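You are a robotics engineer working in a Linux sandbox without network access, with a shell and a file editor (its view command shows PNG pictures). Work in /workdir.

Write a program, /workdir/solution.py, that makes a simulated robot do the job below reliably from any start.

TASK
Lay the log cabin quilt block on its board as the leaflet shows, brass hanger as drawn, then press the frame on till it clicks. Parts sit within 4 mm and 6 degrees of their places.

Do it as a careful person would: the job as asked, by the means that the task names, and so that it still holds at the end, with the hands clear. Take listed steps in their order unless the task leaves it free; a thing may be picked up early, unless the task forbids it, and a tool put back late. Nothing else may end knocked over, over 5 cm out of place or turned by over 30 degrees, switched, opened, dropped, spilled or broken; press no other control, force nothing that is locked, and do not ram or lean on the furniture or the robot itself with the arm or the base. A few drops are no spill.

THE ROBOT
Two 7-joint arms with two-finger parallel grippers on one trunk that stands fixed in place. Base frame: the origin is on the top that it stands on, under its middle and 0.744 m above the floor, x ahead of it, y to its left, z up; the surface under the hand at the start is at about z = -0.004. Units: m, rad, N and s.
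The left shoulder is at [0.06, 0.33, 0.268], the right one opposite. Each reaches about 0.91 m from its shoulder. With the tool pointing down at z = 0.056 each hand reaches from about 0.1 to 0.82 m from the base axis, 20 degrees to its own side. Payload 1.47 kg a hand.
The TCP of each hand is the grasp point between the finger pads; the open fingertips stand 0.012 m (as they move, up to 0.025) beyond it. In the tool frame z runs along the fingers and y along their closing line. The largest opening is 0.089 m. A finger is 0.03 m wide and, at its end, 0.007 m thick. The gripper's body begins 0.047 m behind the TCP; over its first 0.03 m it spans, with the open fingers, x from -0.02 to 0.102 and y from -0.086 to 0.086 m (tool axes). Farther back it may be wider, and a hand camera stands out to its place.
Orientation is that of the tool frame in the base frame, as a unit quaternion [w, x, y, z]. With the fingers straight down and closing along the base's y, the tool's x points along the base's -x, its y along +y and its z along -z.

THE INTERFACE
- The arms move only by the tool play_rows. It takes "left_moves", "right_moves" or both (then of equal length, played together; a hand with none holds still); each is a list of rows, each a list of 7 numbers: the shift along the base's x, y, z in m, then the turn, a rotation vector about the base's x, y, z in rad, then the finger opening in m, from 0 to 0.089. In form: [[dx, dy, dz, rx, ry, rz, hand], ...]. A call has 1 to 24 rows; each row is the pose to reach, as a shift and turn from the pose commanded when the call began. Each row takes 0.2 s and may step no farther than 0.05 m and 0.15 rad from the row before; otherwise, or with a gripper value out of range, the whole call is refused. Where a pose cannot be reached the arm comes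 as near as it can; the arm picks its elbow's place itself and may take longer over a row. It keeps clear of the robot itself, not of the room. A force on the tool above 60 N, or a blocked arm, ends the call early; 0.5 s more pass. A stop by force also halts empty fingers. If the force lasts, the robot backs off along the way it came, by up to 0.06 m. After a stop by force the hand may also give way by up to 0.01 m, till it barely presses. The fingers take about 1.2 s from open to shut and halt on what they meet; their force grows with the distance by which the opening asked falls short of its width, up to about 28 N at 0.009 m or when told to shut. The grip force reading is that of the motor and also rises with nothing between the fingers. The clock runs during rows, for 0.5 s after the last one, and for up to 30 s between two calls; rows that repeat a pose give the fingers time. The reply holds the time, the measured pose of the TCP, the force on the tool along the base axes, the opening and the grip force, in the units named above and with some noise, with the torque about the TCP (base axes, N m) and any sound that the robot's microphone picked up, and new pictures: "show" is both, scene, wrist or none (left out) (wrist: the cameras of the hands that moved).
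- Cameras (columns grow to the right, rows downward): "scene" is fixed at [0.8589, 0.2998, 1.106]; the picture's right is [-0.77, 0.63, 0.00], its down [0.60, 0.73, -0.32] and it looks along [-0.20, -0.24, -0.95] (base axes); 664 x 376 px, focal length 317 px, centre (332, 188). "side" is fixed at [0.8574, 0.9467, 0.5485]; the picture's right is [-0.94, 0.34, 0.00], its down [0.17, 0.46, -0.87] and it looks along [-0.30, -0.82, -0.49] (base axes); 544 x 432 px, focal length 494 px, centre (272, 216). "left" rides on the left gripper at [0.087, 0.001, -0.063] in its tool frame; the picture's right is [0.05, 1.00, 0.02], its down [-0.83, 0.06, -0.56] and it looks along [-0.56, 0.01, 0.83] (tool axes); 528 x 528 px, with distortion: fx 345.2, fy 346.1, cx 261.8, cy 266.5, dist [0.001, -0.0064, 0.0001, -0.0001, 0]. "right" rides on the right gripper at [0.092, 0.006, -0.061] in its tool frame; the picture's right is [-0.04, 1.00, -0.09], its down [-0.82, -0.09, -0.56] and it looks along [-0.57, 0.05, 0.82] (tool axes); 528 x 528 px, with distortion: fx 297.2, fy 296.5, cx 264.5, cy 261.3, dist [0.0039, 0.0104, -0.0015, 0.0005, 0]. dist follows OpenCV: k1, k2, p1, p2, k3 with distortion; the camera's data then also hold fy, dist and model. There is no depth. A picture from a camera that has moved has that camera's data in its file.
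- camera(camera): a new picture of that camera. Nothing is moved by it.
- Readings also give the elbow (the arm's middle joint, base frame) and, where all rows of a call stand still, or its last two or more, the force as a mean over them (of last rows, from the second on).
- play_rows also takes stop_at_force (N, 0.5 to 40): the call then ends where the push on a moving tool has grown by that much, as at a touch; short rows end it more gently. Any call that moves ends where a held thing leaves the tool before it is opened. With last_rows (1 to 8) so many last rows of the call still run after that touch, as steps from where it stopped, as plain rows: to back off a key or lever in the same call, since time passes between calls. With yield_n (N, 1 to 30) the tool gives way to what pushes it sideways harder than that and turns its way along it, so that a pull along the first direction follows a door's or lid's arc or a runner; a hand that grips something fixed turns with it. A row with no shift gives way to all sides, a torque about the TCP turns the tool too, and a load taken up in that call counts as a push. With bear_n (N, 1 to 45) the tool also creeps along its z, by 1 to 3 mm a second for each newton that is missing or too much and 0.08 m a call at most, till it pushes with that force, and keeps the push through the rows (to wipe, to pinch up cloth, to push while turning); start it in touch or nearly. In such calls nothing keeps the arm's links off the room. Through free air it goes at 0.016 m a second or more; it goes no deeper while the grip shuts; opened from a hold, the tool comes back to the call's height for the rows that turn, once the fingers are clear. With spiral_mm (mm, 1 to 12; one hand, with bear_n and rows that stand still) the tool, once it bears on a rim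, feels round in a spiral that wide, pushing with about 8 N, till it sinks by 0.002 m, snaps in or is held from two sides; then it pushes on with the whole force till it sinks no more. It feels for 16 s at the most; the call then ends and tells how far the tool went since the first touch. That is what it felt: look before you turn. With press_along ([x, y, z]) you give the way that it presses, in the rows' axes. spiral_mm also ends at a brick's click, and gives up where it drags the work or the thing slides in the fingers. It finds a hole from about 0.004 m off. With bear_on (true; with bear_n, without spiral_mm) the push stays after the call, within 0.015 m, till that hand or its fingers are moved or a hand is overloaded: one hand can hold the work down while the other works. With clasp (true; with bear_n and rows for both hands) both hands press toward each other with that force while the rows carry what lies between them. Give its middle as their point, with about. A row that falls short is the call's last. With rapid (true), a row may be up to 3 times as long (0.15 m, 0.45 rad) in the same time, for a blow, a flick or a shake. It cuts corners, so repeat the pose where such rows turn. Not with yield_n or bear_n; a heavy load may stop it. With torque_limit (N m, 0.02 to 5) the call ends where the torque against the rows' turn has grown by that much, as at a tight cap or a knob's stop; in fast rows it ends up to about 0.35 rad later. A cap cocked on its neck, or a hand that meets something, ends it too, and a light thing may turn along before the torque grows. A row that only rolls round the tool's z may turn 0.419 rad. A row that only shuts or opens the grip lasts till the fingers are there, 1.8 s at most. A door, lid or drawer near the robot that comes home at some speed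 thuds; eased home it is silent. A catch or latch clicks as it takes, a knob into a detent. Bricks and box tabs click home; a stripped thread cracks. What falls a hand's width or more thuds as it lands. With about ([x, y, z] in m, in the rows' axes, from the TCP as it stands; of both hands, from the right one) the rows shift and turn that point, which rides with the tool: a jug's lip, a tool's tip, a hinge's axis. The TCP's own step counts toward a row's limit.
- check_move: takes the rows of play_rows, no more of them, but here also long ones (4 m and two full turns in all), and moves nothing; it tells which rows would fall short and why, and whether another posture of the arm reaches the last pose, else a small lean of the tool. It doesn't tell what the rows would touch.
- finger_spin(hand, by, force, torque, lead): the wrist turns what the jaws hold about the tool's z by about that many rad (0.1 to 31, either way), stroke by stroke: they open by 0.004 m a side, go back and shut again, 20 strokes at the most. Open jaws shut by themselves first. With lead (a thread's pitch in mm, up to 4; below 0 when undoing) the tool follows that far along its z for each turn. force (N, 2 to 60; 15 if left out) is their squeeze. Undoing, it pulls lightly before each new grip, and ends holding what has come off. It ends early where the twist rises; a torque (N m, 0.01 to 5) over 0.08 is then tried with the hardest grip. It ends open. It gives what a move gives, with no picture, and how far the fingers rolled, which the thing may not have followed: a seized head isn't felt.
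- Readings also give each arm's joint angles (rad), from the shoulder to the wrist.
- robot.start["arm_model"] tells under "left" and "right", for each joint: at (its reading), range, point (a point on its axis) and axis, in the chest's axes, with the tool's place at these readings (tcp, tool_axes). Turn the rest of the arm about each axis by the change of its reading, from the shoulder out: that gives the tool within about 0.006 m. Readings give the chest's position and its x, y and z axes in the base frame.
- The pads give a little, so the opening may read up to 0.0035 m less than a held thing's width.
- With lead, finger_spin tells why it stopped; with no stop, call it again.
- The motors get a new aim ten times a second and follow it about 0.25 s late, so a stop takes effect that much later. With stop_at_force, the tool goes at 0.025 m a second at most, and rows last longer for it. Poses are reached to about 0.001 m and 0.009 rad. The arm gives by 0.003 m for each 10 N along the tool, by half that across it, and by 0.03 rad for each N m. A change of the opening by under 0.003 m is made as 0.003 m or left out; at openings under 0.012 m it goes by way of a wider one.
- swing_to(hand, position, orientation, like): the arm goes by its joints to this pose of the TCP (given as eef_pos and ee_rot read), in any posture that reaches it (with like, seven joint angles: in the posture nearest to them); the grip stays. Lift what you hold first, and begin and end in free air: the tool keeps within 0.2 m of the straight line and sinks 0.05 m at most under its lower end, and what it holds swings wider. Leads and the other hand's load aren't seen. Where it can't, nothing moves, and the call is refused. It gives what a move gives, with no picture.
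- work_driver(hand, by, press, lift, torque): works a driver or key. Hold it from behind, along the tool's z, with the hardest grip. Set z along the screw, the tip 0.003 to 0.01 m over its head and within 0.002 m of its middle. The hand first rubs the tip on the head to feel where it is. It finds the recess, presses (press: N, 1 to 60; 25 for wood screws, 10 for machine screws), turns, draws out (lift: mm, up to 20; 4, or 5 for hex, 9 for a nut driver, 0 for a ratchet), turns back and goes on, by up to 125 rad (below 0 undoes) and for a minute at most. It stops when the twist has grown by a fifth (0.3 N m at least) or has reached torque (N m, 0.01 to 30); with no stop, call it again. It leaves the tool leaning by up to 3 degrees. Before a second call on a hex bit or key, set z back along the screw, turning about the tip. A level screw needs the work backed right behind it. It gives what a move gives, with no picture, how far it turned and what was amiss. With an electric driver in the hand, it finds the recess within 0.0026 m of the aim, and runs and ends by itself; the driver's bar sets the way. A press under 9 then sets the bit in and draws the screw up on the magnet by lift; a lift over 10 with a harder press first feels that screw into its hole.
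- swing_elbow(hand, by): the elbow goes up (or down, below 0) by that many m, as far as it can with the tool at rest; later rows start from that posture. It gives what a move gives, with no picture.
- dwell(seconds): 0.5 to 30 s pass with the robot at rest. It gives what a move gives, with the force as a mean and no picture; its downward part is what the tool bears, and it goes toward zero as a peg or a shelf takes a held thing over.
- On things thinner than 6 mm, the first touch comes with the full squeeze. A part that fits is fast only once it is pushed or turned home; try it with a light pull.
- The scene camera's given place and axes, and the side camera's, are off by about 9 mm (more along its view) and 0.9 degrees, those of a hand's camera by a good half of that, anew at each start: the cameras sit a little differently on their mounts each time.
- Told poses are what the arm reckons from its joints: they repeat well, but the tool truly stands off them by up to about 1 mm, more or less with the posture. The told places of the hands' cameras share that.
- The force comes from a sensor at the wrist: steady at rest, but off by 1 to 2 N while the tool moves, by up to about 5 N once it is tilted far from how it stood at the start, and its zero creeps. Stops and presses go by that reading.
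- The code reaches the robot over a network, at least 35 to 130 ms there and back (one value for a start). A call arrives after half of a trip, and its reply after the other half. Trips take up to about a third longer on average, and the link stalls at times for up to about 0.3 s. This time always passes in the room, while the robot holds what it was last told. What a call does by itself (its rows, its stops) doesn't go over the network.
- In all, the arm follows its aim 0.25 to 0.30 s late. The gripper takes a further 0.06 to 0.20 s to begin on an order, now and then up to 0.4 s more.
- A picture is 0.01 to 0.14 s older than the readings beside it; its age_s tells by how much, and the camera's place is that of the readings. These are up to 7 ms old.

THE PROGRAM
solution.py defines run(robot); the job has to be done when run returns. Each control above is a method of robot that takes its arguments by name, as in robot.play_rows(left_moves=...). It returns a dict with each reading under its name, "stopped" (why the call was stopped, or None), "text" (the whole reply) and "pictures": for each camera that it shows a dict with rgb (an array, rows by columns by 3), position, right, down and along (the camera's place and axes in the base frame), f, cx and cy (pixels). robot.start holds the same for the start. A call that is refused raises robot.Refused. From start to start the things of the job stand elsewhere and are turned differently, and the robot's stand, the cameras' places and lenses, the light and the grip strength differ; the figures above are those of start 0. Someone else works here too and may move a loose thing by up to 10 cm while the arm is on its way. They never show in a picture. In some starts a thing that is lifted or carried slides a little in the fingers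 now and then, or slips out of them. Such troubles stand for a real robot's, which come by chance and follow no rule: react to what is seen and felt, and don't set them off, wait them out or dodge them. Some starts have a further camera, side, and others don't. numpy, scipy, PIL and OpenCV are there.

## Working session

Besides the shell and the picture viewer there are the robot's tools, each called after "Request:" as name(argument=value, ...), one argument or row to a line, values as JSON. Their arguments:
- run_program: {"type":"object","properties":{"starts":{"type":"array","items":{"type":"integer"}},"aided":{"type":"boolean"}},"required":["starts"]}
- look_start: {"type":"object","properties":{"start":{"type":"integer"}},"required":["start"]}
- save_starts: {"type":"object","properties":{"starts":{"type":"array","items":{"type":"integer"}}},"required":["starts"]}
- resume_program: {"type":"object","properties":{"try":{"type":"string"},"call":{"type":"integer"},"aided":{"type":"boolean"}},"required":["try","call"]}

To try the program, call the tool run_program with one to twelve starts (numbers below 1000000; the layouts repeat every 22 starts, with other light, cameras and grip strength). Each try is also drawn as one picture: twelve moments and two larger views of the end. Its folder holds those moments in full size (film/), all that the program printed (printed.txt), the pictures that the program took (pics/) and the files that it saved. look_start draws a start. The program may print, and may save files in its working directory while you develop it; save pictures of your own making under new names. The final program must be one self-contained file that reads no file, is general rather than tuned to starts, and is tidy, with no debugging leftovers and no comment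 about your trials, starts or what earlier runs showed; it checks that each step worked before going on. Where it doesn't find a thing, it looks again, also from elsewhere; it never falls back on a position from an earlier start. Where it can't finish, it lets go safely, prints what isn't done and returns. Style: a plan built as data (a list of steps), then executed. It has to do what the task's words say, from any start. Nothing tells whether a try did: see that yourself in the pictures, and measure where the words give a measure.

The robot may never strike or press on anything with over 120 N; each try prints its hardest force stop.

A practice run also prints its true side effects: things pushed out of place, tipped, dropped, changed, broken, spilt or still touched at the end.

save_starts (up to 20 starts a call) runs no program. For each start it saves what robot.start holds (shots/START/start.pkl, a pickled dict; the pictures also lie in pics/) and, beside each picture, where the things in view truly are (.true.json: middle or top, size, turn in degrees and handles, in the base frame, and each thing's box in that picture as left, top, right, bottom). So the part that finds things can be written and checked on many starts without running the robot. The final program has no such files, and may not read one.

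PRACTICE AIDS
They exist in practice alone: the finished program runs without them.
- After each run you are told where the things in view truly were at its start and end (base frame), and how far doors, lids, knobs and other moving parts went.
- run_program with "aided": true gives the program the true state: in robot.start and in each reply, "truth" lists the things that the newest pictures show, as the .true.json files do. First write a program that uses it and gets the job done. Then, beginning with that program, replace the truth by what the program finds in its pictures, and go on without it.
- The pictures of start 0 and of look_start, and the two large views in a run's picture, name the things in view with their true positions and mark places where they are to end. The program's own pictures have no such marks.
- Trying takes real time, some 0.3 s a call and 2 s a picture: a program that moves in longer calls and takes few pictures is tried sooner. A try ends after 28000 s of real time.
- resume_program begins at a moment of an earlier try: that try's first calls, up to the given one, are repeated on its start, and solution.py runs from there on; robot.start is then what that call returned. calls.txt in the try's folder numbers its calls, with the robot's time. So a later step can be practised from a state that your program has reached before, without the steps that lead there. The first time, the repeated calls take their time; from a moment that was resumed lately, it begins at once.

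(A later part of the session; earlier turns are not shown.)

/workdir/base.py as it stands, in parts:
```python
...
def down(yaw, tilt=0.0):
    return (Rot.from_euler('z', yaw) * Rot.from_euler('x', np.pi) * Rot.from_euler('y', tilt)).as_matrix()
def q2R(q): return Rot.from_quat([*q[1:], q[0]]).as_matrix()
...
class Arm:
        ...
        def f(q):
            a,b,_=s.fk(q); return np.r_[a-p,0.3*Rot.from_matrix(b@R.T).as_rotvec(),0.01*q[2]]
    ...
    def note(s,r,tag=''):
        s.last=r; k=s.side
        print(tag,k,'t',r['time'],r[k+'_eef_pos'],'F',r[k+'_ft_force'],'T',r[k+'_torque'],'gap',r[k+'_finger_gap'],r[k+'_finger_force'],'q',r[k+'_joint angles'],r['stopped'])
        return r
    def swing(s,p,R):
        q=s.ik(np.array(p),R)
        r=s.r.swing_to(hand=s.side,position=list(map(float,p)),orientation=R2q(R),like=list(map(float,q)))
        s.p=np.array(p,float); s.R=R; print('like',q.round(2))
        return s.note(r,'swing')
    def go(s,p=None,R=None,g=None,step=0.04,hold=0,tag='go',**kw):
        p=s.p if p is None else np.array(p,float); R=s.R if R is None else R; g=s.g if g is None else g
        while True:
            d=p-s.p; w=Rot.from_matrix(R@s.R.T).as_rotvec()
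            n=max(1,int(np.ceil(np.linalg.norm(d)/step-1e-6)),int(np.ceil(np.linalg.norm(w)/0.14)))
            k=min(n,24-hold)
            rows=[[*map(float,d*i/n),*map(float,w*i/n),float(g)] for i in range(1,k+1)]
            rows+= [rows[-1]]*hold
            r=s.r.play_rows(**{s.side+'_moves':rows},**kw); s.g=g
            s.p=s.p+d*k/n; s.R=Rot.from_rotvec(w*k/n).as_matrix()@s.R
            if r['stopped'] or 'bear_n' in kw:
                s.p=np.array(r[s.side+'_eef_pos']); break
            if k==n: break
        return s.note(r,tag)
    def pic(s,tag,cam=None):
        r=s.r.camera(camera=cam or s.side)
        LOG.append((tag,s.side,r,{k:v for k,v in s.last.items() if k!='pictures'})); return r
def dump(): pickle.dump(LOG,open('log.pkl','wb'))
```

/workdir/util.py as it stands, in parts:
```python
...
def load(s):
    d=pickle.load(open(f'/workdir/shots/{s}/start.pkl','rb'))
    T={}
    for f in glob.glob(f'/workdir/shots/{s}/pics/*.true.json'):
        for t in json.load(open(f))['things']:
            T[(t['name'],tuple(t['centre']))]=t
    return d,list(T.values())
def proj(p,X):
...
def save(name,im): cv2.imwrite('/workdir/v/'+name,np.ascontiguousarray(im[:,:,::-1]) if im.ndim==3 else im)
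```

```bash
cd /workdir; grep -vE "^(-|like)" runs/005_start0/printed.txt | sed 's/ q \[.*\]//' | cut -c1-200
```

```text
go right t 1.4 [0.4499, -0.4003, 0.3796] F [0.1, 0.1, 0.0] T [-0.03, 0.01, -0.01] gap 0.089 0.0 None
swing left t 5.5 [0.4999, 0.1501, 0.3002] F [-0.1, -0.4, -0.1] T [0.05, -0.02, -0.01] gap 0.089 0.0 None
go left t 7.5 [0.4607, 0.0015, 0.1524] F [0.2, -0.9, -0.6] T [0.13, 0.0, 0.07] gap 0.089 0.0 None
go left t 10.8 [0.5016, -0.0313, 0.1543] F [-0.6, 0.4, -0.3] T [-0.04, -0.09, -0.04] gap 0.089 0.1 None
go left t 13.9 [0.4998, -0.0017, 0.1539] F [0.0, 1.2, -0.1] T [-0.17, 0.0, 0.08] gap 0.089 0.0 None
go left t 17.0 [0.5252, -0.0328, 0.1559] F [-0.8, 0.1, -0.2] T [0.0, -0.1, -0.05] gap 0.089 0.0 None
go left t 18.7 [0.5245, -0.0376, 0.1648] F [-0.4, 1.1, 0.2] T [-0.15, -0.06, 0.0] gap 0.089 0.0 None
go left t 19.6 [0.524, -0.0357, 0.1659] F [-0.3, 0.9, 0.0] T [-0.11, -0.03, 0.01] gap 0.089 0.1 None
T floor0 left t 22.7 [0.489, -0.0858, 0.0376] F [-1.1, 0.1, 0.5] T [0.05, -0.09, -0.04] gap 0.0 0.3 stopped in row 1 (left hand): the force on the tool changed by as much as was asked; the commanded p
B floor0 left t 25.1 [0.4892, -0.086, 0.0376] F [-1.9, 0.9, 3.6] T [0.07, -0.06, -0.04] gap 0.0 0.1 None
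T floor0.02 left t 29.3 [0.5012, 0.0025, 0.0401] F [-0.7, 0.1, 0.3] T [0.02, -0.11, -0.06] gap 0.0198 0.1 stopped in row 3 (left hand): the force on the tool changed by as much as was asked; the comma
B floor0.02 left t 31.7 [0.5015, 0.0029, 0.0401] F [-0.8, -1.9, 3.1] T [0.01, -0.04, -0.02] gap 0.0195 0.2 None
T floor0.04 left t 35.4 [0.5016, 0.0022, 0.0406] F [-0.4, 0.0, 0.2] T [0.0, -0.04, -0.03] gap 0.04 0.6 stopped in row 2 (left hand): the force on the tool changed by as much as was asked; the commande
B floor0.04 left t 37.8 [0.5016, 0.0029, 0.0405] F [-1.0, 0.1, 2.5] T [0.02, 0.0, -0.03] gap 0.04 0.7 None
T floor0.06 left t 41.7 [0.5011, 0.003, 0.0394] F [-0.5, 0.3, 0.2] T [0.02, -0.04, -0.03] gap 0.0602 0.4 stopped in row 3 (left hand): the force on the tool changed by as much as was asked; the comman
B floor0.06 left t 44.1 [0.5014, 0.0029, 0.0392] F [-1.9, -0.3, 3.7] T [0.04, 0.12, -0.02] gap 0.0605 1.1 None
T floor0.089 left t 48.7 [0.5009, 0.0024, 0.0342] F [-0.6, 0.0, -0.5] T [0.05, -0.1, -0.04] gap 0.089 0.1 stopped in row 6 (left hand): the force on the tool changed by as much as was asked; the comma
B floor0.089 left t 51.1 [0.5015, 0.0024, 0.0341] F [-2.1, -0.7, 2.1] T [0.03, 0.05, -0.01] gap 0.089 0.1 None
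T rim left t 56.7 [0.4962, 0.0933, 0.0375] F [-0.8, -0.1, 0.0] T [0.02, -0.1, -0.05] gap 0.0 22.9 stopped in row 7 (left hand): the force on the tool changed by as much as was asked; the commanded pos
B rim left t 59.1 [0.4966, 0.0934, 0.0375] F [-1.9, -0.1, 2.8] T [0.02, -0.08, -0.06] gap 0.0 22.7 None
T table left t 63.8 [0.5001, 0.1606, 0.025] F [-0.8, 0.2, 0.4] T [-0.01, -0.07, -0.04] gap 0.0 22.6 stopped in row 7 (left hand): the force on the tool changed by as much as was asked; the commanded p
B table left t 66.2 [0.5004, 0.1609, 0.025] F [-0.8, -0.1, 2.9] T [0.01, -0.1, -0.04] gap 0.0 22.7 None
T tray left t 74.0 [0.4437, 0.3668, 0.0285] F [-0.9, 0.4, 1.1] T [0.02, -0.11, -0.06] gap 0.0 23.1 stopped in row 18 (left hand): the force on the tool changed by as much as was asked; the commanded p
B tray left t 76.4 [0.4439, 0.3669, 0.0283] F [-3.3, -1.6, 3.4] T [-0.07, -0.05, -0.07] gap 0.0 22.8 None
T frame left t 81.0 [0.4381, 0.2747, 0.0525] F [-1.3, -0.2, 0.1] T [0.03, -0.16, -0.08] gap 0.0 22.9 stopped in row 5 (left hand): the force on the tool changed by as much as was asked; the commanded 
B frame left t 83.4 [0.4381, 0.2747, 0.0524] F [-1.7, -0.1, 2.6] T [0.02, -0.11, -0.05] gap 0.0 23.0 None
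T strip left t 90.8 [0.5876, 0.2985, 0.0454] F [-0.2, -1.2, 0.4] T [0.15, 0.04, 0.06] gap 0.0 23.0 stopped in row 9 (left hand): the force on the tool changed by as much as was asked; the commanded po
B strip left t 93.2 [0.5877, 0.2983, 0.0453] F [0.0, -0.2, 2.9] T [0.16, 0.09, 0.03] gap 0.0 22.4 None
go left t 97.3 [0.4999, 0.0004, 0.0595] F [-0.8, -0.2, -0.8] T [0.08, -0.12, -0.05] gap 0.0 22.2 None
go left t 98.7 [0.4993, 0.0709, 0.0392] F [0.9, -1.3, 5.4] T [0.08, -0.17, -0.07] gap 0.0 23.0 None
side left t 100.4 [0.4981, 0.0758, 0.0392] F [-0.8, -0.7, 0.7] T [0.02, -0.06, -0.02] gap 0.0 22.9 stopped in row 5 (left hand): the force on the tool changed by as much as was asked; the commanded po
go left t 101.8 [0.4983, 0.0755, 0.039] F [-0.5, -0.1, 0.2] T [0.01, -0.06, -0.02] gap 0.0 23.0 None
[{'name': 'backing board', 'centre': [0.511, 0.001, 0.007], 'size': [0.212, 0.237, 0.021], 'yaw': 86.0, 'tilt': 0, 'foot_top_z': [-0.004, 0.017]}]
go left t 103.7 [0.5042, -0.0648, 0.0375] F [-1.1, 0.3, 3.9] T [0.04, -0.02, 0.0] gap 0.0 23.0 None
side left t 108.3 [0.5062, -0.0835, 0.0374] F [-0.7, 2.2, 4.2] T [0.03, -0.08, -0.05] gap 0.0 23.2 None
go left t 109.7 [0.5062, -0.0835, 0.0374] F [-0.8, 2.1, 4.2] T [0.06, -0.09, -0.05] gap 0.0 22.2 None
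[{'name': 'backing board', 'centre': [0.514, -0.043, 0.007], 'size': [0.212, 0.237, 0.021], 'yaw': 89.0, 'tilt': 0, 'foot_top_z': [-0.004, 0.017]}]
go left t 111.0 [0.5005, 0.0019, 0.0659] F [-0.6, 0.2, -0.2] T [0.02, -0.1, -0.04] gap 0.0 22.6 None
go left t 113.6 [0.4375, 0.2738, 0.0698] F [-0.7, -0.5, -0.3] T [0.09, -0.1, -0.02] gap 0.0448 0.1 None
go left t 115.7 [0.4403, 0.2766, 0.0462] F [-2.7, 5.3, 25.3] T [-0.01, -0.34, 0.0] gap 0.0464 8.0 None
[-5.39, 5.5, 26.73]
go left t 117.6 [0.4505, 0.2699, 0.0523] F [-1.7, -1.1, 5.5] T [0.0, -0.12, -0.05] gap 0.0 22.8 stopped in row 1 (left hand): the held thing left the tool; the commanded pose is now the measured one
go left t 120.1 [0.4366, 0.275, 0.0877] F [-0.5, -0.6, -0.6] T [0.12, -0.1, -0.01] gap 0.0 22.4 None
[-0.62, -0.54, -0.48] [{'name': 'block frame', 'centre': [0.445, 0.367, 0.012], 'size': [0.212, 0.212, 0.024], 'yaw': -94.0, 'tilt': 0, 'foot_top_z': [0.0, 0.024]}]
go left t 124.4 [0.4359, 0.2752, 0.1374] F [-0.6, 0.0, -0.2] T [0.02, -0.09, -0.04] gap 0.0 22.5 None
[{'name': 'block frame', 'centre': [0.445, 0.367, 0.012], 'size': [0.212, 0.212, 0.024], 'yaw': -94.0, 'tilt': 0, 'foot_top_z': [0.0, 0.024]}]
swing right t 128.7 [0.5003, -0.2002, 0.35] F [0.1, -0.7, 0.6] T [0.12, 0.03, -0.01] gap 0.089 0.0 None
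go right t 131.9 [0.4706, 0.05, 0.09] F [0.3, 0.3, 0.9] T [-0.15, -0.01, 0.12] gap 0.089 0.2 None
```

```bash
cd /workdir; python3 -c "
import pickle
L=pickle.load(open('runs/005_start0/log.pkl','rb'))
for t,s,r,l in L:
    print(t,l['left_ee_rot'],l['left_joint angles'],[x for x in l['text'].split('\n') if not x.startswith(('left_','right_','chest','time'))])
print(L[2][3].keys())
" | cut -c1-600; grep -n "stopped" runs/005_start0/printed.txt | grep -v "changed by" | cut -c1-400; head -5 runs/005_start0/calls.txt | cut -c1-200
```

```text
c0 [-0.002, 0.969, 0.001, 0.248] [0.471, 0.089, 0.29, 2.286, -0.784, 0.527, 1.398] ["left joints allow a turn about the tool's z of: [4.363, -1.571]"]
c1 [-0.159, 0.679, 0.699, 0.156] [0.75, 0.696, 0.093, 1.258, -0.347, 1.543, 2.505] ["left joints allow a turn about the tool's z of: [5.76, -0.698]"]
c2 [-0.224, 0.049, 0.973, 0.011] [1.201, 1.449, -1.815, 1.145, 1.522, 2.293, 3.061] ['left hand out of reach, approached as far as the arm can: row 12 (row 12: joint 7 at its end (1 is at the shoulder); short by 0.004 m and 0.175 rad)', "left joints allow a turn about the tool's z of: [6.109, 0.0]"]
c3 [-0.139, 0.696, 0.682, 0.18] [1.426, 1.623, -1.988, 1.152, 1.307, 1.974, 1.691] ["left joints allow a turn about the tool's z of: [4.887, -1.222]"]
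c4 [-0.195, 0.488, 0.833, 0.176] [0.949, 1.391, -1.82, 0.328, 1.36, 2.222, 2.531] ['left hand out of reach, approached as far as the arm can: row 5 (row 5: the arm is stretched; short by 0.003 m and 0.157 rad)', "left joints allow a turn about the tool's z of: [5.585, -0.524]"]
c5 [-0.197, 0.48, 0.837, 0.173] [0.953, 1.391, -1.819, 0.34, 1.358, 2.227, 2.536] ['left hand out of reach, approached as far as the arm can: row 1 (row 1: the arm is stretched; short by 0.005 m and 0.105 rad)', "left joints allow a turn about the tool's z of: [5.585, -0.524]"]
g0 [-0.101, 0.742, 0.614, 0.25] [1.81, 1.724, -1.669, 1.667, 1.203, 1.494, 1.531] ["left joints allow a turn about the tool's z of: [5.411, -1.571]", 'stops so far: 1, the hardest at 63 N']
g0.02 [-0.103, 0.742, 0.614, 0.249] [1.808, 1.71, -1.658, 1.662, 1.187, 1.489, 1.538] ["left joints allow a turn about the tool's z of: [5.411, -1.571]", 'stops so far: 1, the hardest at 63 N']
g0.04 [-0.103, 0.742, 0.614, 0.249] [1.808, 1.723, -1.672, 1.66, 1.199, 1.501, 1.532] ["left joints allow a turn about the tool's z of: [5.411, -1.571]", 'stops so far: 1, the hardest at 63 N']
g0.06 [-0.102, 0.742, 0.614, 0.249] [1.806, 1.723, -1.672, 1.66, 1.199, 1.501, 1.532] ["left joints allow a turn about the tool's z of: [5.411, -1.571]", 'stops so far: 1, the hardest at 63 N']
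g0.089 [-0.102, 0.742, 0.614, 0.249] [1.81, 1.702, -1.651, 1.665, 1.18, 1.48, 1.538] ["left joints allow a turn about the tool's z of: [5.411, -1.571]", 'stops so far: 1, the hardest at 63 N']
p0 [-0.101, 0.741, 0.614, 0.252] [1.784, 1.122, -1.21, 1.958, 0.63, 0.904, 1.714] ["left joints allow a turn about the tool's z of: [5.585, -1.047]", 'stops so far: 1, the hardest at 63 N']
p1 [-0.102, 0.741, 0.615, 0.252] [1.789, 1.119, -1.211, 1.972, 0.63, 0.899, 1.71] ["left joints allow a turn about the tool's z of: [5.585, -1.047]", 'stops so far: 1, the hardest at 63 N']
p2 [-0.102, 0.74, 0.615, 0.253] [1.587, 1.278, -1.131, 1.312, 0.571, 1.251, 1.986] ["left joints allow a turn about the tool's z of: [5.585, -1.222]", 'stops so far: 1, the hardest at 63 N']
fr0 [-0.069, 0.769, 0.573, 0.276] [1.908, 0.813, -1.306, 2.649, 0.716, 0.309, 1.295] ["left joints allow a turn about the tool's z of: [5.585, -1.396]", 'stops so far: 1, the hardest at 63 N', 'stopped in row 1 (left hand): the held thing left the tool; the commanded pose is now the measured one']
fr1 [-0.071, 0.769, 0.572, 0.274] [2.1, 0.834, -1.522, 2.702, 0.667, 0.428, 1.281] ["left joints allow a turn about the tool's z of: [5.411, -1.047]", 'stops so far: 1, the hardest at 63 N']
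fr2 [-0.071, 0.769, 0.572, 0.274] [2.1, 0.834, -1.522, 2.702, 0.667, 0.428, 1.281] ["left joints allow a turn about the tool's z of: [5.411, -1.047]", 'stops so far: 1, the hardest at 63 N']
fr3 [-0.071, 0.769, 0.572, 0.274] [2.232, 0.902, -1.744, 2.681, 0.602, 0.597, 1.246] ["left joints allow a turn about the tool's z of: [5.236, -0.873]", 'stops so far: 1, the hardest at 63 N']
fr4 [-0.071, 0.769, 0.572, 0.274] [2.232, 0.902, -1.744, 2.681, 0.602, 0.597, 1.246] ["right joints allow a turn about the tool's z of: [2.094, -3.84]", 'stops so far: 1, the hardest at 63 N']
dict_keys(['stopped', 'text', 'time', 'left_eef_pos', 'left_ee_rot', 'left_ft_force', 'left_torque', 'left_finger_gap', 'left_finger_force', 'left_joint angles', 'left_elbow', 'left hand out of reach, approached as far as the arm can', 'right_eef_pos', 'right_ee_rot', 'right_ft_force', 'right_torque', 'right_finger_gap', 'right_finger_force', 'right_joint angles', 'right_elbow', "left joints allow a turn about the tool's z of", 'chest position', 'chest axes', 'truth'])
10:- left t 21.9 [0.4892, -0.0858, 0.0389] F [-0.4, -1.5, 3.2] T [0.03, -0.09, -0.02] gap 0.0099 0.0 q [1.705, 1.751, -1.73, 1.323, 1.236, 1.609, 1.749] stopped in row 8 (left hand): the force on the tool passed its limit at 63 N (the readings are from after the stop); the commanded pose is now the measured one
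63:go left t 117.6 [0.4505, 0.2699, 0.0523] F [-1.7, -1.1, 5.5] T [0.0, -0.12, -0.05] gap 0.0 22.8 q [1.908, 0.813, -1.306, 2.649, 0.716, 0.309, 1.295] stopped in row 1 (left hand): the held thing left the tool; the commanded pose is now the measured one
1 1.4 s play_rows
2 5.5 s swing_to
3 7.5 s play_rows
4 7.6 s camera
5 10.8 s play_rows
```

```bash
cd /workdir; python3 - <<'E'
s=open('base.py').read()
s=s.replace("""        while True:
            d=p-s.p; w=Rot.from_matrix(R@s.R.T).as_rotvec()
""","""        while True:
            d=p-s.p; w=Rot.from_matrix(R@s.R.T).as_rotvec()
            turn=s.wrist(p,R)-s.wrist(s.p,s.R)
            if abs(turn)>2:
                s.go((p+s.p)/2,down(s.wrist(s.p,s.R)+turn/2),g,tag='-'); continue
""")
s=s.replace("""            if k==n: break
""","""            if 'out of reach' in r['text']: print(r['text']); raise RuntimeError
            if k==n: break
""")
s=s.replace("    def pic(","""    def wrist(s,p,R):
        az=np.arctan2(p[1]-(0.33 if s.side=='left' else -0.33),p[0]-0.06)
        return az+(np.arctan2(R[1,0],R[0,0])-az+np.pi)%(2*np.pi)-np.pi
    def pic(""")
s=s.replace("'q',r[k+'_joint angles'],r['stopped'])","'e',Rot.from_matrix(q2R(r[k+'_ee_rot'])@s.R.T).as_rotvec().round(3),(r['stopped'] or '')[28:60],[x for x in r['text'].split('\\n') if 'sound' in x or 'click' in x] or '')")
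open('base.py','w').write(s)
E
cat base.py > solution.py; cat >> solution.py <<'E'

def run(robot):
    L=Arm(robot,'left'); R=Arm(robot,'right')
    def touch(x,y,z0,g,tag,yaw=None):
        L.go([x,y,0.06],None if yaw is None else down(yaw),g=g,hold=2,tag='-')
        L.go([x,y,z0],hold=1,tag='-')
        L.go([x,y,-0.01],step=0.002,stop_at_force=3,tag='T '+tag)
        r=L.go(hold=8,bear_n=3,tag='B '+tag)
        L.go([x,y,0.06],tag='-')
    try:
        R.go([0.45,-0.4,0.38])
        L.swing([0.5,0.15,0.3],down(0))
        a=np.radians(3)
        for i,(yaw,h) in enumerate([(0.05,0.13),(1.62,0.13),(0.8,0.2),(-1.52,0.13),(-2.9,0.13),(-0.8,0.1)]):
            Rm=down(yaw); d=Rm@np.array([-0.4,0,0.916]); cam=np.array([0.501,0.002,0.01])-d*(h+0.12)
            L.go(cam-Rm@np.array([0.087,0,-0.063]),Rm,hold=1); L.pic('c%d'%i); print(L.last['left_joint angles'])
        for g in (0,0.02,0.04,0.06,0.089):
            touch(0.501,0.002,0.042,g,'floor%g'%g,a); L.pic('g%g'%g)
        touch(0.496,0.002+0.09,0.05,0,'rim')
        touch(0.5,0.16,0.035,0,'table')
        touch(0.444,0.367,0.04,0,'tray')
        touch(0.438,0.274,0.06,0,'frame')
        touch(0.587,0.298,0.055,0,'strip',np.radians(-97))
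        L.go([0.5,0.0,0.06],down(a))
        n=np.array([-np.sin(a),np.cos(a),0]); c=np.array([0.501,0.002,0.036])
        L.go(c+n*0.07,hold=2); L.pic('p0')
        L.go(c+n*0.085,step=0.001,stop_at_force=2.5,tag='side'); L.go(hold=3); print([t for t in L.pic('p1')['truth'] if 'board' in t['name']])
        L.go(c-n*0.065,hold=2)
        L.go(c-n*0.085,step=0.001,stop_at_force=6,tag='side'); L.go(hold=3); print([t for t in L.pic('p2')['truth'] if 'board' in t['name']])
        L.go(c-n*0.07); L.go(c-n*0.07+[0,0,0.03])
        b=np.radians(-4); n=np.array([-np.sin(b),np.cos(b),0]); c=np.array([0.444,0.367,0.0])-n*0.093
        L.go(c+[0,0,0.07],down(b),g=0.045,hold=3); 
        L.go(c+[0,0,0.024+0.0245-0.011],hold=3); print(L.last['left_mean force'])
        L.go(g=0.0); L.pic('fr0')
        L.go(c+[0,0,0.09],step=0.01,hold=4); print(L.last['left_mean force'],[t for t in L.pic('fr1')['truth'] if 'block' in t['name']]); L.pic('fr2','side')
        L.go(c+[0,0,0.14],step=0.02,hold=15); print([t for t in L.pic('fr3')['truth'] if 'block' in t['name']])
        R.swing([0.5,-0.2,0.35],down(0)); R.go([0.5,0.1,0.09],down(-1.57,-0.9)); R.pic('fr4')
    finally: dump()
E
```

```text
(no output)
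```

Request:
run_program(
  starts=[0],
  aided=true,
)

```text
start 0: the program ran to its end; ended at 161 s after 98 calls; force stops 0; side effects: block frame is still touched; picture: runs/006_start0/film.png
truly, at the start (base frame, m): hearth square middle [0.629, -0.373, 0.009], turned 26.0 degrees; quilt strip middle [0.536, 0.537, 0.005], turned -121.0 degrees; quilt strip middle [0.636, 0.264, 0.008], turned 119.0 degrees; quilt strip middle [0.522, -0.21, 0.009], turned -82.0 degrees; quilt strip middle [0.683, -0.257, 0.009], turned -101.0 degrees; quilt strip middle [0.457, -0.383, 0.009], turned 87.0 degrees; quilt strip middle [0.695, -0.376, 0.009], turned -68.0 degrees; quilt strip middle [0.447, -0.23, 0.009], turned 99.0 degrees; quilt strip middle [0.523, -0.334, 0.009], turned -88.0 degrees; quilt strip middle [0.633, 0.384, 0.008], turned -83.0 degrees; quilt strip middle [0.628, -0.253, 0.009], turned -88.0 degrees; quilt strip middle [0.587, 0.298, 0.008], turned -97.0 degrees; quilt strip middle [0.562, -0.308, 0.009], turned -91.0 degrees; block frame middle [0.444, 0.367, 0.012], turned -94.0 degrees; backing board middle [0.501, 0.002, 0.007], turned 93.0 degrees; leaflet middle [0.25, -0.281, 0.129], turned 99.0 degrees
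truly, at the end (base frame, m): hearth square middle [0.629, -0.373, 0.009], turned 26.0 degrees; quilt strip middle [0.536, 0.537, 0.005], turned -121.0 degrees; quilt strip middle [0.637, 0.264, 0.008], turned 119.0 degrees; quilt strip middle [0.522, -0.21, 0.009], turned -82.0 degrees; quilt strip middle [0.683, -0.257, 0.009], turned -101.0 degrees; quilt strip middle [0.457, -0.383, 0.009], turned 87.0 degrees; quilt strip middle [0.695, -0.376, 0.009], turned -68.0 degrees; quilt strip middle [0.447, -0.23, 0.009], turned 99.0 degrees; quilt strip middle [0.523, -0.334, 0.009], turned -88.0 degrees; quilt strip middle [0.633, 0.384, 0.008], turned -83.0 degrees; quilt strip middle [0.628, -0.253, 0.009], turned -88.0 degrees; quilt strip middle [0.587, 0.298, 0.008], turned -97.0 degrees; quilt strip middle [0.562, -0.308, 0.009], turned -91.0 degrees; block frame middle [0.444, 0.367, 0.114], turned -94.0 degrees; backing board middle [0.502, -0.005, 0.007], turned 93.0 degrees; frame tray middle [0.504, 0.352, 0.002], turned 91.0 degrees
-0.1, 0.1] T [0.01, 0.0, -0.01] gap 0.0 21.9 e [-0.002 -0.    -0.   ]  
side left t 129.4 [0.4968, 0.084, 0.0345] F [0.2, 0.0, 0.2] T [0.0, 0.02, 0.0] gap 0.0 22.0 e [-0.002 -0.    -0.   ] ): the force on the tool changed 
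go left t 130.8 [0.4968, 0.0838, 0.0345] F [0.2, 0.1, 0.2] T [-0.01, 0.02, 0.0] gap 0.0 21.6 e [-0.002 -0.    -0.   ]  
[{'name': 'backing board', 'centre': [0.502, 0.006, 0.007], 'size': [0.212, 0.237, 0.021], 'yaw': 93.0, 'tilt': 0, 'foot_top_z': [-0.004, 0.017]}]
go left t 132.7 [0.5042, -0.0635, 0.0359] F [0.1, 0.2, 0.4] T [-0.03, 0.02, -0.01] gap 0.0 21.7 e [-0.002 -0.    -0.   ]  
side left t 137.3 [0.5046, -0.0836, 0.0356] F [-0.2, 1.4, 0.6] T [-0.05, -0.02, -0.01] gap 0.0 21.1 e [-0.002 -0.    -0.   ]  
go left t 138.7 [0.5046, -0.0836, 0.0356] F [-0.2, 1.0, 0.2] T [-0.05, 0.0, -0.01] gap 0.0 21.3 e [-0.002 -0.    -0.   ]  
[{'name': 'backing board', 'centre': [0.502, -0.005, 0.007], 'size': [0.212, 0.237, 0.021], 'yaw': 93.0, 'tilt': 0, 'foot_top_z': [-0.004, 0.017]}]
go left t 139.6 [0.5034, -0.0685, 0.0353] F [0.0, -0.1, 0.2] T [0.01, 0.0, 0.0] gap 0.0 21.4 e [-0.004 -0.    -0.   ]  
go left t 140.4 [0.5033, -0.068, 0.0649] F [0.0, 0.1, -0.3] T [-0.01, -0.01, 0.0] gap 0.0 21.5 e [-0.002 -0.    -0.   ]  
go left t 143.4 [0.4368, 0.2742, 0.0698] F [0.0, 0.0, 0.3] T [0.0, -0.01, -0.01] gap 0.0445 0.0 e [ 0.002 -0.     0.002]  
go left t 144.8 [0.4371, 0.2739, 0.0373] F [0.0, -0.1, 0.5] T [0.02, 0.0, 0.0] gap 0.0445 0.1 e [ 0.    -0.     0.002]  
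[0.2, 0.1, -0.05]
go left t 146.2 [0.4372, 0.2739, 0.0374] F [0.1, 0.0, 0.3] T [-0.03, 0.01, 0.0] gap 0.0253 27.4 e [ 0.    -0.     0.002]  
go left t 148.9 [0.4367, 0.2735, 0.0896] F [0.1, -0.2, -0.1] T [-0.01, 0.01, -0.01] gap 0.0253 28.1 e [ 0.    -0.     0.002]  
[-0.02, -0.2, -0.04] [{'name': 'block frame', 'centre': [0.444, 0.367, 0.064], 'size': [0.212, 0.212, 0.024], 'yaw': -94.0, 'tilt': 0, 'foot_top_z': [0.052, 0.076]}]
go left t 153.3 [0.4371, 0.274, 0.1397] F [-0.1, -0.1, -0.2] T [-0.03, -0.02, -0.01] gap 0.0253 27.6 e [ 0.    -0.     0.002]  
[{'name': 'block frame', 'centre': [0.444, 0.367, 0.114], 'size': [0.212, 0.212, 0.024], 'yaw': -94.0, 'tilt': 0, 'foot_top_z': [0.102, 0.126]}]
like [ 0.29 -0.07  0.    1.77  0.    1.44  0.29]
swing right t 157.2 [0.5003, -0.1999, 0.35] F [-0.3, -0.9, 0.8] T [0.16, -0.03, 0.0] gap 0.089 0.1 e [-0.002 -0.002  0.   ]  
go right t 160.4 [0.5003, 0.1, 0.09] F [-0.1, -0.3, 0.8] T [-0.08, -0.04, 0.07] gap 0.089 0.1 e [-0.001 -0.001 -0.001]
```

```bash
cd /workdir; grep -vE "^(-|like)" runs/006_start0/printed.txt | head -48| cut -c1-170
```

```text
go right t 12.0 [0.4495, -0.4001, 0.3802] F [0.0, -0.2, 0.3] T [0.03, 0.01, 0.0] gap 0.089 0.1 e [-0.     0.    -0.004]  
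swing left t 16.1 [0.5, 0.1505, 0.3] F [-0.2, -0.1, 0.2] T [0.01, -0.04, 0.0] gap 0.089 0.1 e [0.    0.    0.002]  
go left t 18.1 [0.5135, 0.0025, 0.1761] F [0.0, 0.1, -0.2] T [-0.01, 0.01, 0.0] gap 0.089 0.0 e [ 0.    -0.004 -0.   ]  
[0.545, 0.34, 0.093, 1.756, -0.04, 1.044, 0.703]
go left t 21.4 [0.5006, 0.0149, 0.1759] F [0.0, 0.0, 0.0] T [0.0, 0.0, 0.0] gap 0.089 0.1 e [-0.003 -0.     0.002]  
[0.705, 0.284, -0.094, 1.834, 0.035, 1.021, 2.218]
go left t 23.5 [0.5294, 0.0318, 0.2401] F [0.1, -0.1, -0.3] T [0.01, 0.02, 0.0] gap 0.089 0.1 e [-0.004  0.    -0.001]  
[0.581, 0.283, -0.019, 1.648, 0.009, 1.21, 1.36]
go left t 28.6 [0.5019, -0.0114, 0.1757] F [-0.1, 0.2, 0.5] T [-0.03, -0.01, -0.01] gap 0.089 0.0 e [-0.     0.003  0.   ]  
[0.4, 0.354, 0.295, 1.751, -0.113, 1.056, -0.785]
go left t 31.5 [0.488, -0.0006, 0.176] F [0.4, -0.1, 0.1] T [0.02, 0.06, -0.01] gap 0.089 0.0 e [-0.002 -0.004 -0.003]  
[0.215, 0.314, 0.496, 1.836, -0.173, 1.031, -2.124]
go left t 36.2 [0.5019, 0.0013, 0.1488] F [0.4, 0.2, 0.0] T [-0.03, 0.06, 0.0] gap 0.089 0.0 e [ 0.001  0.002 -0.003]  
[0.457, 0.353, 0.204, 1.826, -0.082, 0.972, -0.108]
T floor0 left t 41.7 [0.5012, 0.0018, 0.0333] F [0.0, -0.1, 0.1] T [0.01, 0.0, -0.01] gap 0.0 17.5 e [ 0.002  0.    -0.004] : the force on the tool changed  
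B floor0 left t 44.1 [0.5013, 0.0017, 0.0332] F [-1.0, 0.4, 2.5] T [0.05, 0.0, -0.01] gap 0.0 22.3 e [ 0.002  0.    -0.004]  
T floor0.02 left t 49.4 [0.5009, 0.0023, 0.034] F [0.3, 0.3, 0.6] T [-0.03, 0.06, 0.0] gap 0.0198 0.1 e [ 0.002  0.    -0.004] : the force on the tool changed  
B floor0.02 left t 51.8 [0.501, 0.0022, 0.0339] F [-0.5, 0.9, 2.6] T [-0.04, 0.08, 0.0] gap 0.0198 0.2 e [ 0.     0.    -0.004]  
T floor0.04 left t 57.5 [0.5011, 0.0021, 0.0326] F [-0.1, 0.2, 0.9] T [-0.01, 0.02, -0.01] gap 0.04 0.0 e [ 0.     0.    -0.004] : the force on the tool changed  
B floor0.04 left t 59.9 [0.5012, 0.0019, 0.0326] F [-1.0, 0.7, 3.2] T [0.0, 0.01, 0.01] gap 0.04 0.5 e [ 0.     0.    -0.004]  
T floor0.06 left t 65.7 [0.5008, 0.0021, 0.0299] F [-0.3, -0.3, 1.7] T [0.06, 0.04, 0.0] gap 0.0602 0.6 e [ 0.     0.    -0.004] : the force on the tool changed  
B floor0.06 left t 68.1 [0.5007, 0.0022, 0.0299] F [-0.3, 0.1, 3.1] T [0.02, 0.02, -0.02] gap 0.0602 0.7 e [ 0.     0.    -0.004]  
T floor0.089 left t 75.2 [0.5009, 0.0018, 0.0209] F [-0.2, -0.3, 0.9] T [0.05, 0.0, 0.01] gap 0.089 0.4 e [ 0.     0.    -0.002] ): the force on the tool changed 
B floor0.089 left t 77.6 [0.5009, 0.0018, 0.0208] F [-1.0, 0.3, 2.8] T [0.07, 0.01, -0.01] gap 0.089 0.2 e [ 0.     0.    -0.002]  
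T rim left t 82.8 [0.4965, 0.092, 0.0415] F [-0.1, -0.2, 0.1] T [0.03, -0.02, 0.0] gap 0.0 21.5 e [ 0.004  0.002 -0.   ] : the force on the tool changed  
B rim left t 85.2 [0.4965, 0.092, 0.0414] F [-0.6, 0.4, 2.6] T [-0.03, 0.0, 0.0] gap 0.0 21.7 e [ 0.004  0.002 -0.   ]  
T table left t 91.0 [0.4994, 0.16, 0.0204] F [-0.3, 0.2, 0.4] T [-0.02, -0.03, 0.0] gap 0.0 22.1 e [ 0.002  0.002 -0.002] : the force on the tool changed  
B table left t 93.4 [0.4994, 0.16, 0.0204] F [-1.6, 0.6, 2.8] T [-0.01, -0.05, 0.0] gap 0.0 21.5 e [ 0.002  0.    -0.002]  
T tray left t 99.8 [0.4442, 0.3668, 0.0241] F [0.0, -0.3, 0.6] T [0.04, -0.03, 0.0] gap 0.0 21.6 e [-0.     0.002 -0.002] : the force on the tool changed  
B tray left t 102.2 [0.4441, 0.3668, 0.0241] F [-1.1, -0.2, 3.1] T [0.01, 0.0, -0.01] gap 0.0 22.0 e [-0.     0.002 -0.002]  
T frame left t 108.0 [0.4377, 0.2747, 0.0477] F [-0.7, -0.2, 0.7] T [0.02, -0.05, 0.0] gap 0.0 21.4 e [ 0.002  0.002 -0.002] : the force on the tool changed  
B frame left t 110.4 [0.4379, 0.2747, 0.0477] F [-1.5, -0.1, 3.1] T [0.05, -0.03, 0.01] gap 0.0 22.0 e [ 0.002  0.002 -0.002]  
T strip left t 118.2 [0.5871, 0.2973, 0.0411] F [-0.1, 0.2, 0.2] T [-0.03, -0.02, 0.0] gap 0.0 22.3 e [0.    0.003 0.001] : the force on the tool changed  
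B strip left t 120.6 [0.5873, 0.2973, 0.0411] F [-2.4, 0.2, 4.5] T [-0.02, 0.02, 0.0] gap 0.0 22.3 e [0.    0.003 0.001]  
go left t 124.6 [0.5, 0.0003, 0.058] F [-0.1, 0.4, 0.5] T [-0.06, -0.01, -0.01] gap 0.0 21.7 e [0.002 0.006 0.002]  
go left t 126.0 [0.4967, 0.0725, 0.0339] F [0.0, -0.1, 0.1] T [0.01, 0.0, -0.01] gap 0.0 21.9 e [-0.002 -0.    -0.   ]  
side left t 129.4 [0.4968, 0.084, 0.0345] F [0.2, 0.0, 0.2] T [0.0, 0.02, 0.0] gap 0.0 22.0 e [-0.002 -0.    -0.   ] ): the force on the tool changed 
go left t 130.8 [0.4968, 0.0838, 0.0345] F [0.2, 0.1, 0.2] T [-0.01, 0.02, 0.0] gap 0.0 21.6 e [-0.002 -0.    -0.   ]  
[{'name': 'backing board', 'centre': [0.502, 0.006, 0.007], 'size': [0.212, 0.237, 0.021], 'yaw': 93.0, 'tilt': 0, 'foot_top_z': [-0.004, 0.017]}]
go left t 132.7 [0.5042, -0.0635, 0.0359] F [0.1, 0.2, 0.4] T [-0.03, 0.02, -0.01] gap 0.0 21.7 e [-0.002 -0.    -0.   ]  
side left t 137.3 [0.5046, -0.0836, 0.0356] F [-0.2, 1.4, 0.6] T [-0.05, -0.02, -0.01] gap 0.0 21.1 e [-0.002 -0.    -0.   ]  
go left t 138.7 [0.5046, -0.0836, 0.0356] F [-0.2, 1.0, 0.2] T [-0.05, 0.0, -0.01] gap 0.0 21.3 e [-0.002 -0.    -0.   ]  
[{'name': 'backing board', 'centre': [0.502, -0.005, 0.007], 'size': [0.212, 0.237, 0.021], 'yaw': 93.0, 'tilt': 0, 'foot_top_z': [-0.004, 0.017]}]
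go left t 139.6 [0.5034, -0.0685, 0.0353] F [0.0, -0.1, 0.2] T [0.01, 0.0, 0.0] gap 0.0 21.4 e [-0.004 -0.    -0.   ]  
go left t 140.4 [0.5033, -0.068, 0.0649] F [0.0, 0.1, -0.3] T [-0.01, -0.01, 0.0] gap 0.0 21.5 e [-0.002 -0.    -0.   ]  
go left t 143.4 [0.4368, 0.2742, 0.0698] F [0.0, 0.0, 0.3] T [0.0, -0.01, -0.01] gap 0.0445 0.0 e [ 0.002 -0.     0.002]  
go left t 144.8 [0.4371, 0.2739, 0.0373] F [0.0, -0.1, 0.5] T [0.02, 0.0, 0.0] gap 0.0445 0.1 e [ 0.    -0.     0.002]  
[0.2, 0.1, -0.05]
```

```bash
cd /workdir; cat > geo0.py <<'E'
from util import *
from scipy.spatial.transform import Rotation as Rot
from scipy.optimize import least_squares
from scipy.ndimage import gaussian_filter1d
L={t:(r,l) for t,s,r,l in pickle.load(open('runs/006_start0/log.pkl','rb'))}
pics=[L['c%d'%i][0]['pictures']['left'] for i in range(6)]
def fixed(p,f):
    q=dict(p); R=np.array([p['right'],p['down'],p['along']]).T
    q['position']=p['position']+R@f[3:6]; R=R@Rot.from_rotvec(f[:3]).as_matrix()
    q['right'],q['down'],q['along']=R.T
    if len(f)>6: q['f']=p['f']*(1+f[6]); q['fy']=p['fy']*(1+f[6])
    return q
def world(b,P): return Rot.from_euler('z',b[2]).apply(P*b[3])+[b[0],b[1],-0.0039]
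def ring(h,z,sign,r,eye):
    out=[]
    for k in range(4):
        c,s=np.cos(k*np.pi/2),np.sin(k*np.pi/2); n=np.array([c,s,0]); t=np.array([-s,c,0]); up=np.array([0,0,1.])
        for a in np.linspace(-0.07,0.07,12):
            P=n*h+t*a+up*z; o=n*sign; v=eye-P; al=np.arctan2(v@o,v@up)
            ang=-al if al<0 else 0.6*min(1,al/0.6)
            out.append((P-r*o-r*up+r*(o*np.cos(ang)+up*np.sin(ang)),t,o,al))
    return out
b=np.array([0.501,0.002,np.radians(93),1.058]); f=np.zeros(7)
rings=[(0.1,0.012,1,0.0),(0.089,0.02,1,0.0),(0.081,0.02,-1,0.0)]
for it,rad in enumerate([14,8,4,3,3]):
    obs=[]
    for vi,p in enumerate(pics):
        q=fixed(p,f); eye=Rot.from_euler('z',-b[2]).apply(q['position']-[b[0],b[1],-0.0039])/b[3]
        im=p['rgb'].astype(np.float32)@np.array([.2,.3,.5],np.float32)
        for ri,rg in enumerate(rings[:1 if it<2 else 3]):
            for P,t,o,al in ring(*rg,eye):
                uv=proj(q,world(b,P+np.linspace(-.006,.006,9)[:,None]*t)); d=uv[-1]-uv[0]; n=np.array([d[1],-d[0]])/np.hypot(*d)
                if n@(proj(q,world(b,P+o*.001))-uv[4])<0: n=-n
                s=np.arange(-rad-2,rad+2.01,.25); g=(uv[:,None]+s[None,:,None]*n).astype(np.float32)
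                if g.min()<1 or g.max()>526: continue
                pr=cv2.remap(im,g[...,0],g[...,1],cv2.INTER_LINEAR)
                if pr.min()<40: continue
                gr=-gaussian_filter1d(pr.mean(0),2.5,order=1)[8:-8]; k=gr.argmax()
                if k in(0,len(gr)-1) or gr[k]<0.5: continue
                obs.append((vi,ri,P,n,uv[4]+n*s[8+k],al,gr[k]*4,o))
    V=np.array([o[0] for o in obs]);RI=np.array([o[1] for o in obs]);P=np.array([o[2] for o in obs]);N=np.array([o[3] for o in obs]);M=np.array([o[4] for o in obs]);AL=np.array([o[5] for o in obs]);G=np.array([o[6] for o in obs]);O=np.array([o[7] for o in obs])
    def res(x):
        r=np.zeros(len(P)); rr=x[11:14][RI][:,None]; up=np.array([0,0,1.])
        ang=np.where(AL<0,-AL,x[16]*np.minimum(1,AL/0.6))[:,None]
        Q=P+O*np.r_[0,x[14:16]][RI][:,None]+rr*(O*(np.cos(ang)-1)+up*(np.sin(ang)-1))
        for vi,p in enumerate(pics):
            m=V==vi; r[m]=((proj(fixed(p,x[4:11]),world(x[:4],Q[m]))-M[m])*N[m]).sum(1)
        return np.r_[r,x[4:7]/0.03,x[7:10]/0.02,x[10]/0.01,(x[11:14]-.001)/0.002,x[14:16]/0.003,(x[16]-.6),(x[12]-x[13])*1e5]
    x=least_squares(res,np.r_[b,f,.001,.001,.001,0,0,.6],loss='soft_l1',f_scale=0.3,x_scale='jac').x; b,f=x[:4],x[4:11]
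    r=res(x)[:len(P)]; print(it,len(P),np.median(abs(r)).round(3),b.round(4),f.round(4),x[11:].round(5))
for ri in range(3):
    for lo,hi in((-1.5,-.7),(-.7,-.45),(-.45,-.2),(-.2,0),(0,.2),(.2,.45),(.45,.7),(.7,1.5)):
        m=(RI==ri)&(AL>lo)&(AL<=hi)
        if m.sum()>2: print(ri,lo,hi,m.sum(),'res %.2f sd %.2f grad %.1f'%(np.median(r[m]),r[m].std(),np.median(G[m])))
p=L['p0'][0]['pictures']['left']['rgb'][::-1,::-1]; q=L['fr4'][0]['pictures']['right']['rgb'][::-1,::-1]; w=L['fr1'][0]['pictures']['left']['rgb'][::-1,::-1]
save('a.png',np.hstack([p,q,w]))
E
python3 geo0.py
```

```text
0 237 1.2 [0.5018 0.0019 1.6227 1.0108] [-0.004  -0.0214 -0.0088  0.0047  0.0075 -0.0021  0.0063] [-0.0265  0.001   0.001   0.      0.      0.6   ]
1 224 1.063 [0.5022 0.0019 1.6978 1.0922] [ 0.0117  0.0367 -0.0596 -0.0091  0.0169 -0.0199  0.0004] [5.7e-04 1.0e-03 1.0e-03 0.0e+00 0.0e+00 6.0e-01]
2 418 0.58 [0.5025 0.0018 1.6849 1.0572] [ 0.0067  0.0513 -0.0343 -0.0157  0.0118 -0.0097  0.0053] [ 0.00354 -0.00269 -0.00269 -0.00115  0.00141  0.31831]
3 377 0.44 [0.5025 0.002  1.7004 1.0454] [ 0.0066  0.0557 -0.0499 -0.0161  0.0098 -0.0049  0.0061] [ 0.00304  0.00067  0.00067 -0.00086  0.00122 -0.30514]
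4 383 0.462 [0.5024 0.0019 1.7034 1.0461] [ 0.0057  0.0588 -0.0512 -0.0172  0.0092 -0.0051  0.009 ] [ 0.00294  0.001    0.001   -0.00087  0.0012  -0.27695]
0 -0.7 -0.45 41 res 0.12 sd 1.21 grad 15.6
0 -0.45 -0.2 54 res 0.03 sd 1.16 grad 16.0
0 -0.2 0 60 res 0.00 sd 0.35 grad 23.3
1 -0.7 -0.45 89 res 0.23 sd 1.22 grad 8.5
1 -0.45 -0.2 14 res -3.03 sd 0.36 grad 24.0
1 -0.2 0 32 res 0.18 sd 1.39 grad 17.1
1 0 0.2 37 res -0.01 sd 0.36 grad 22.5
2 -0.2 0 16 res 0.01 sd 0.18 grad 25.9
2 0 0.2 6 res 0.49 sd 0.55 grad 12.8
2 0.45 0.7 34 res -0.06 sd 1.92 grad 27.1
```

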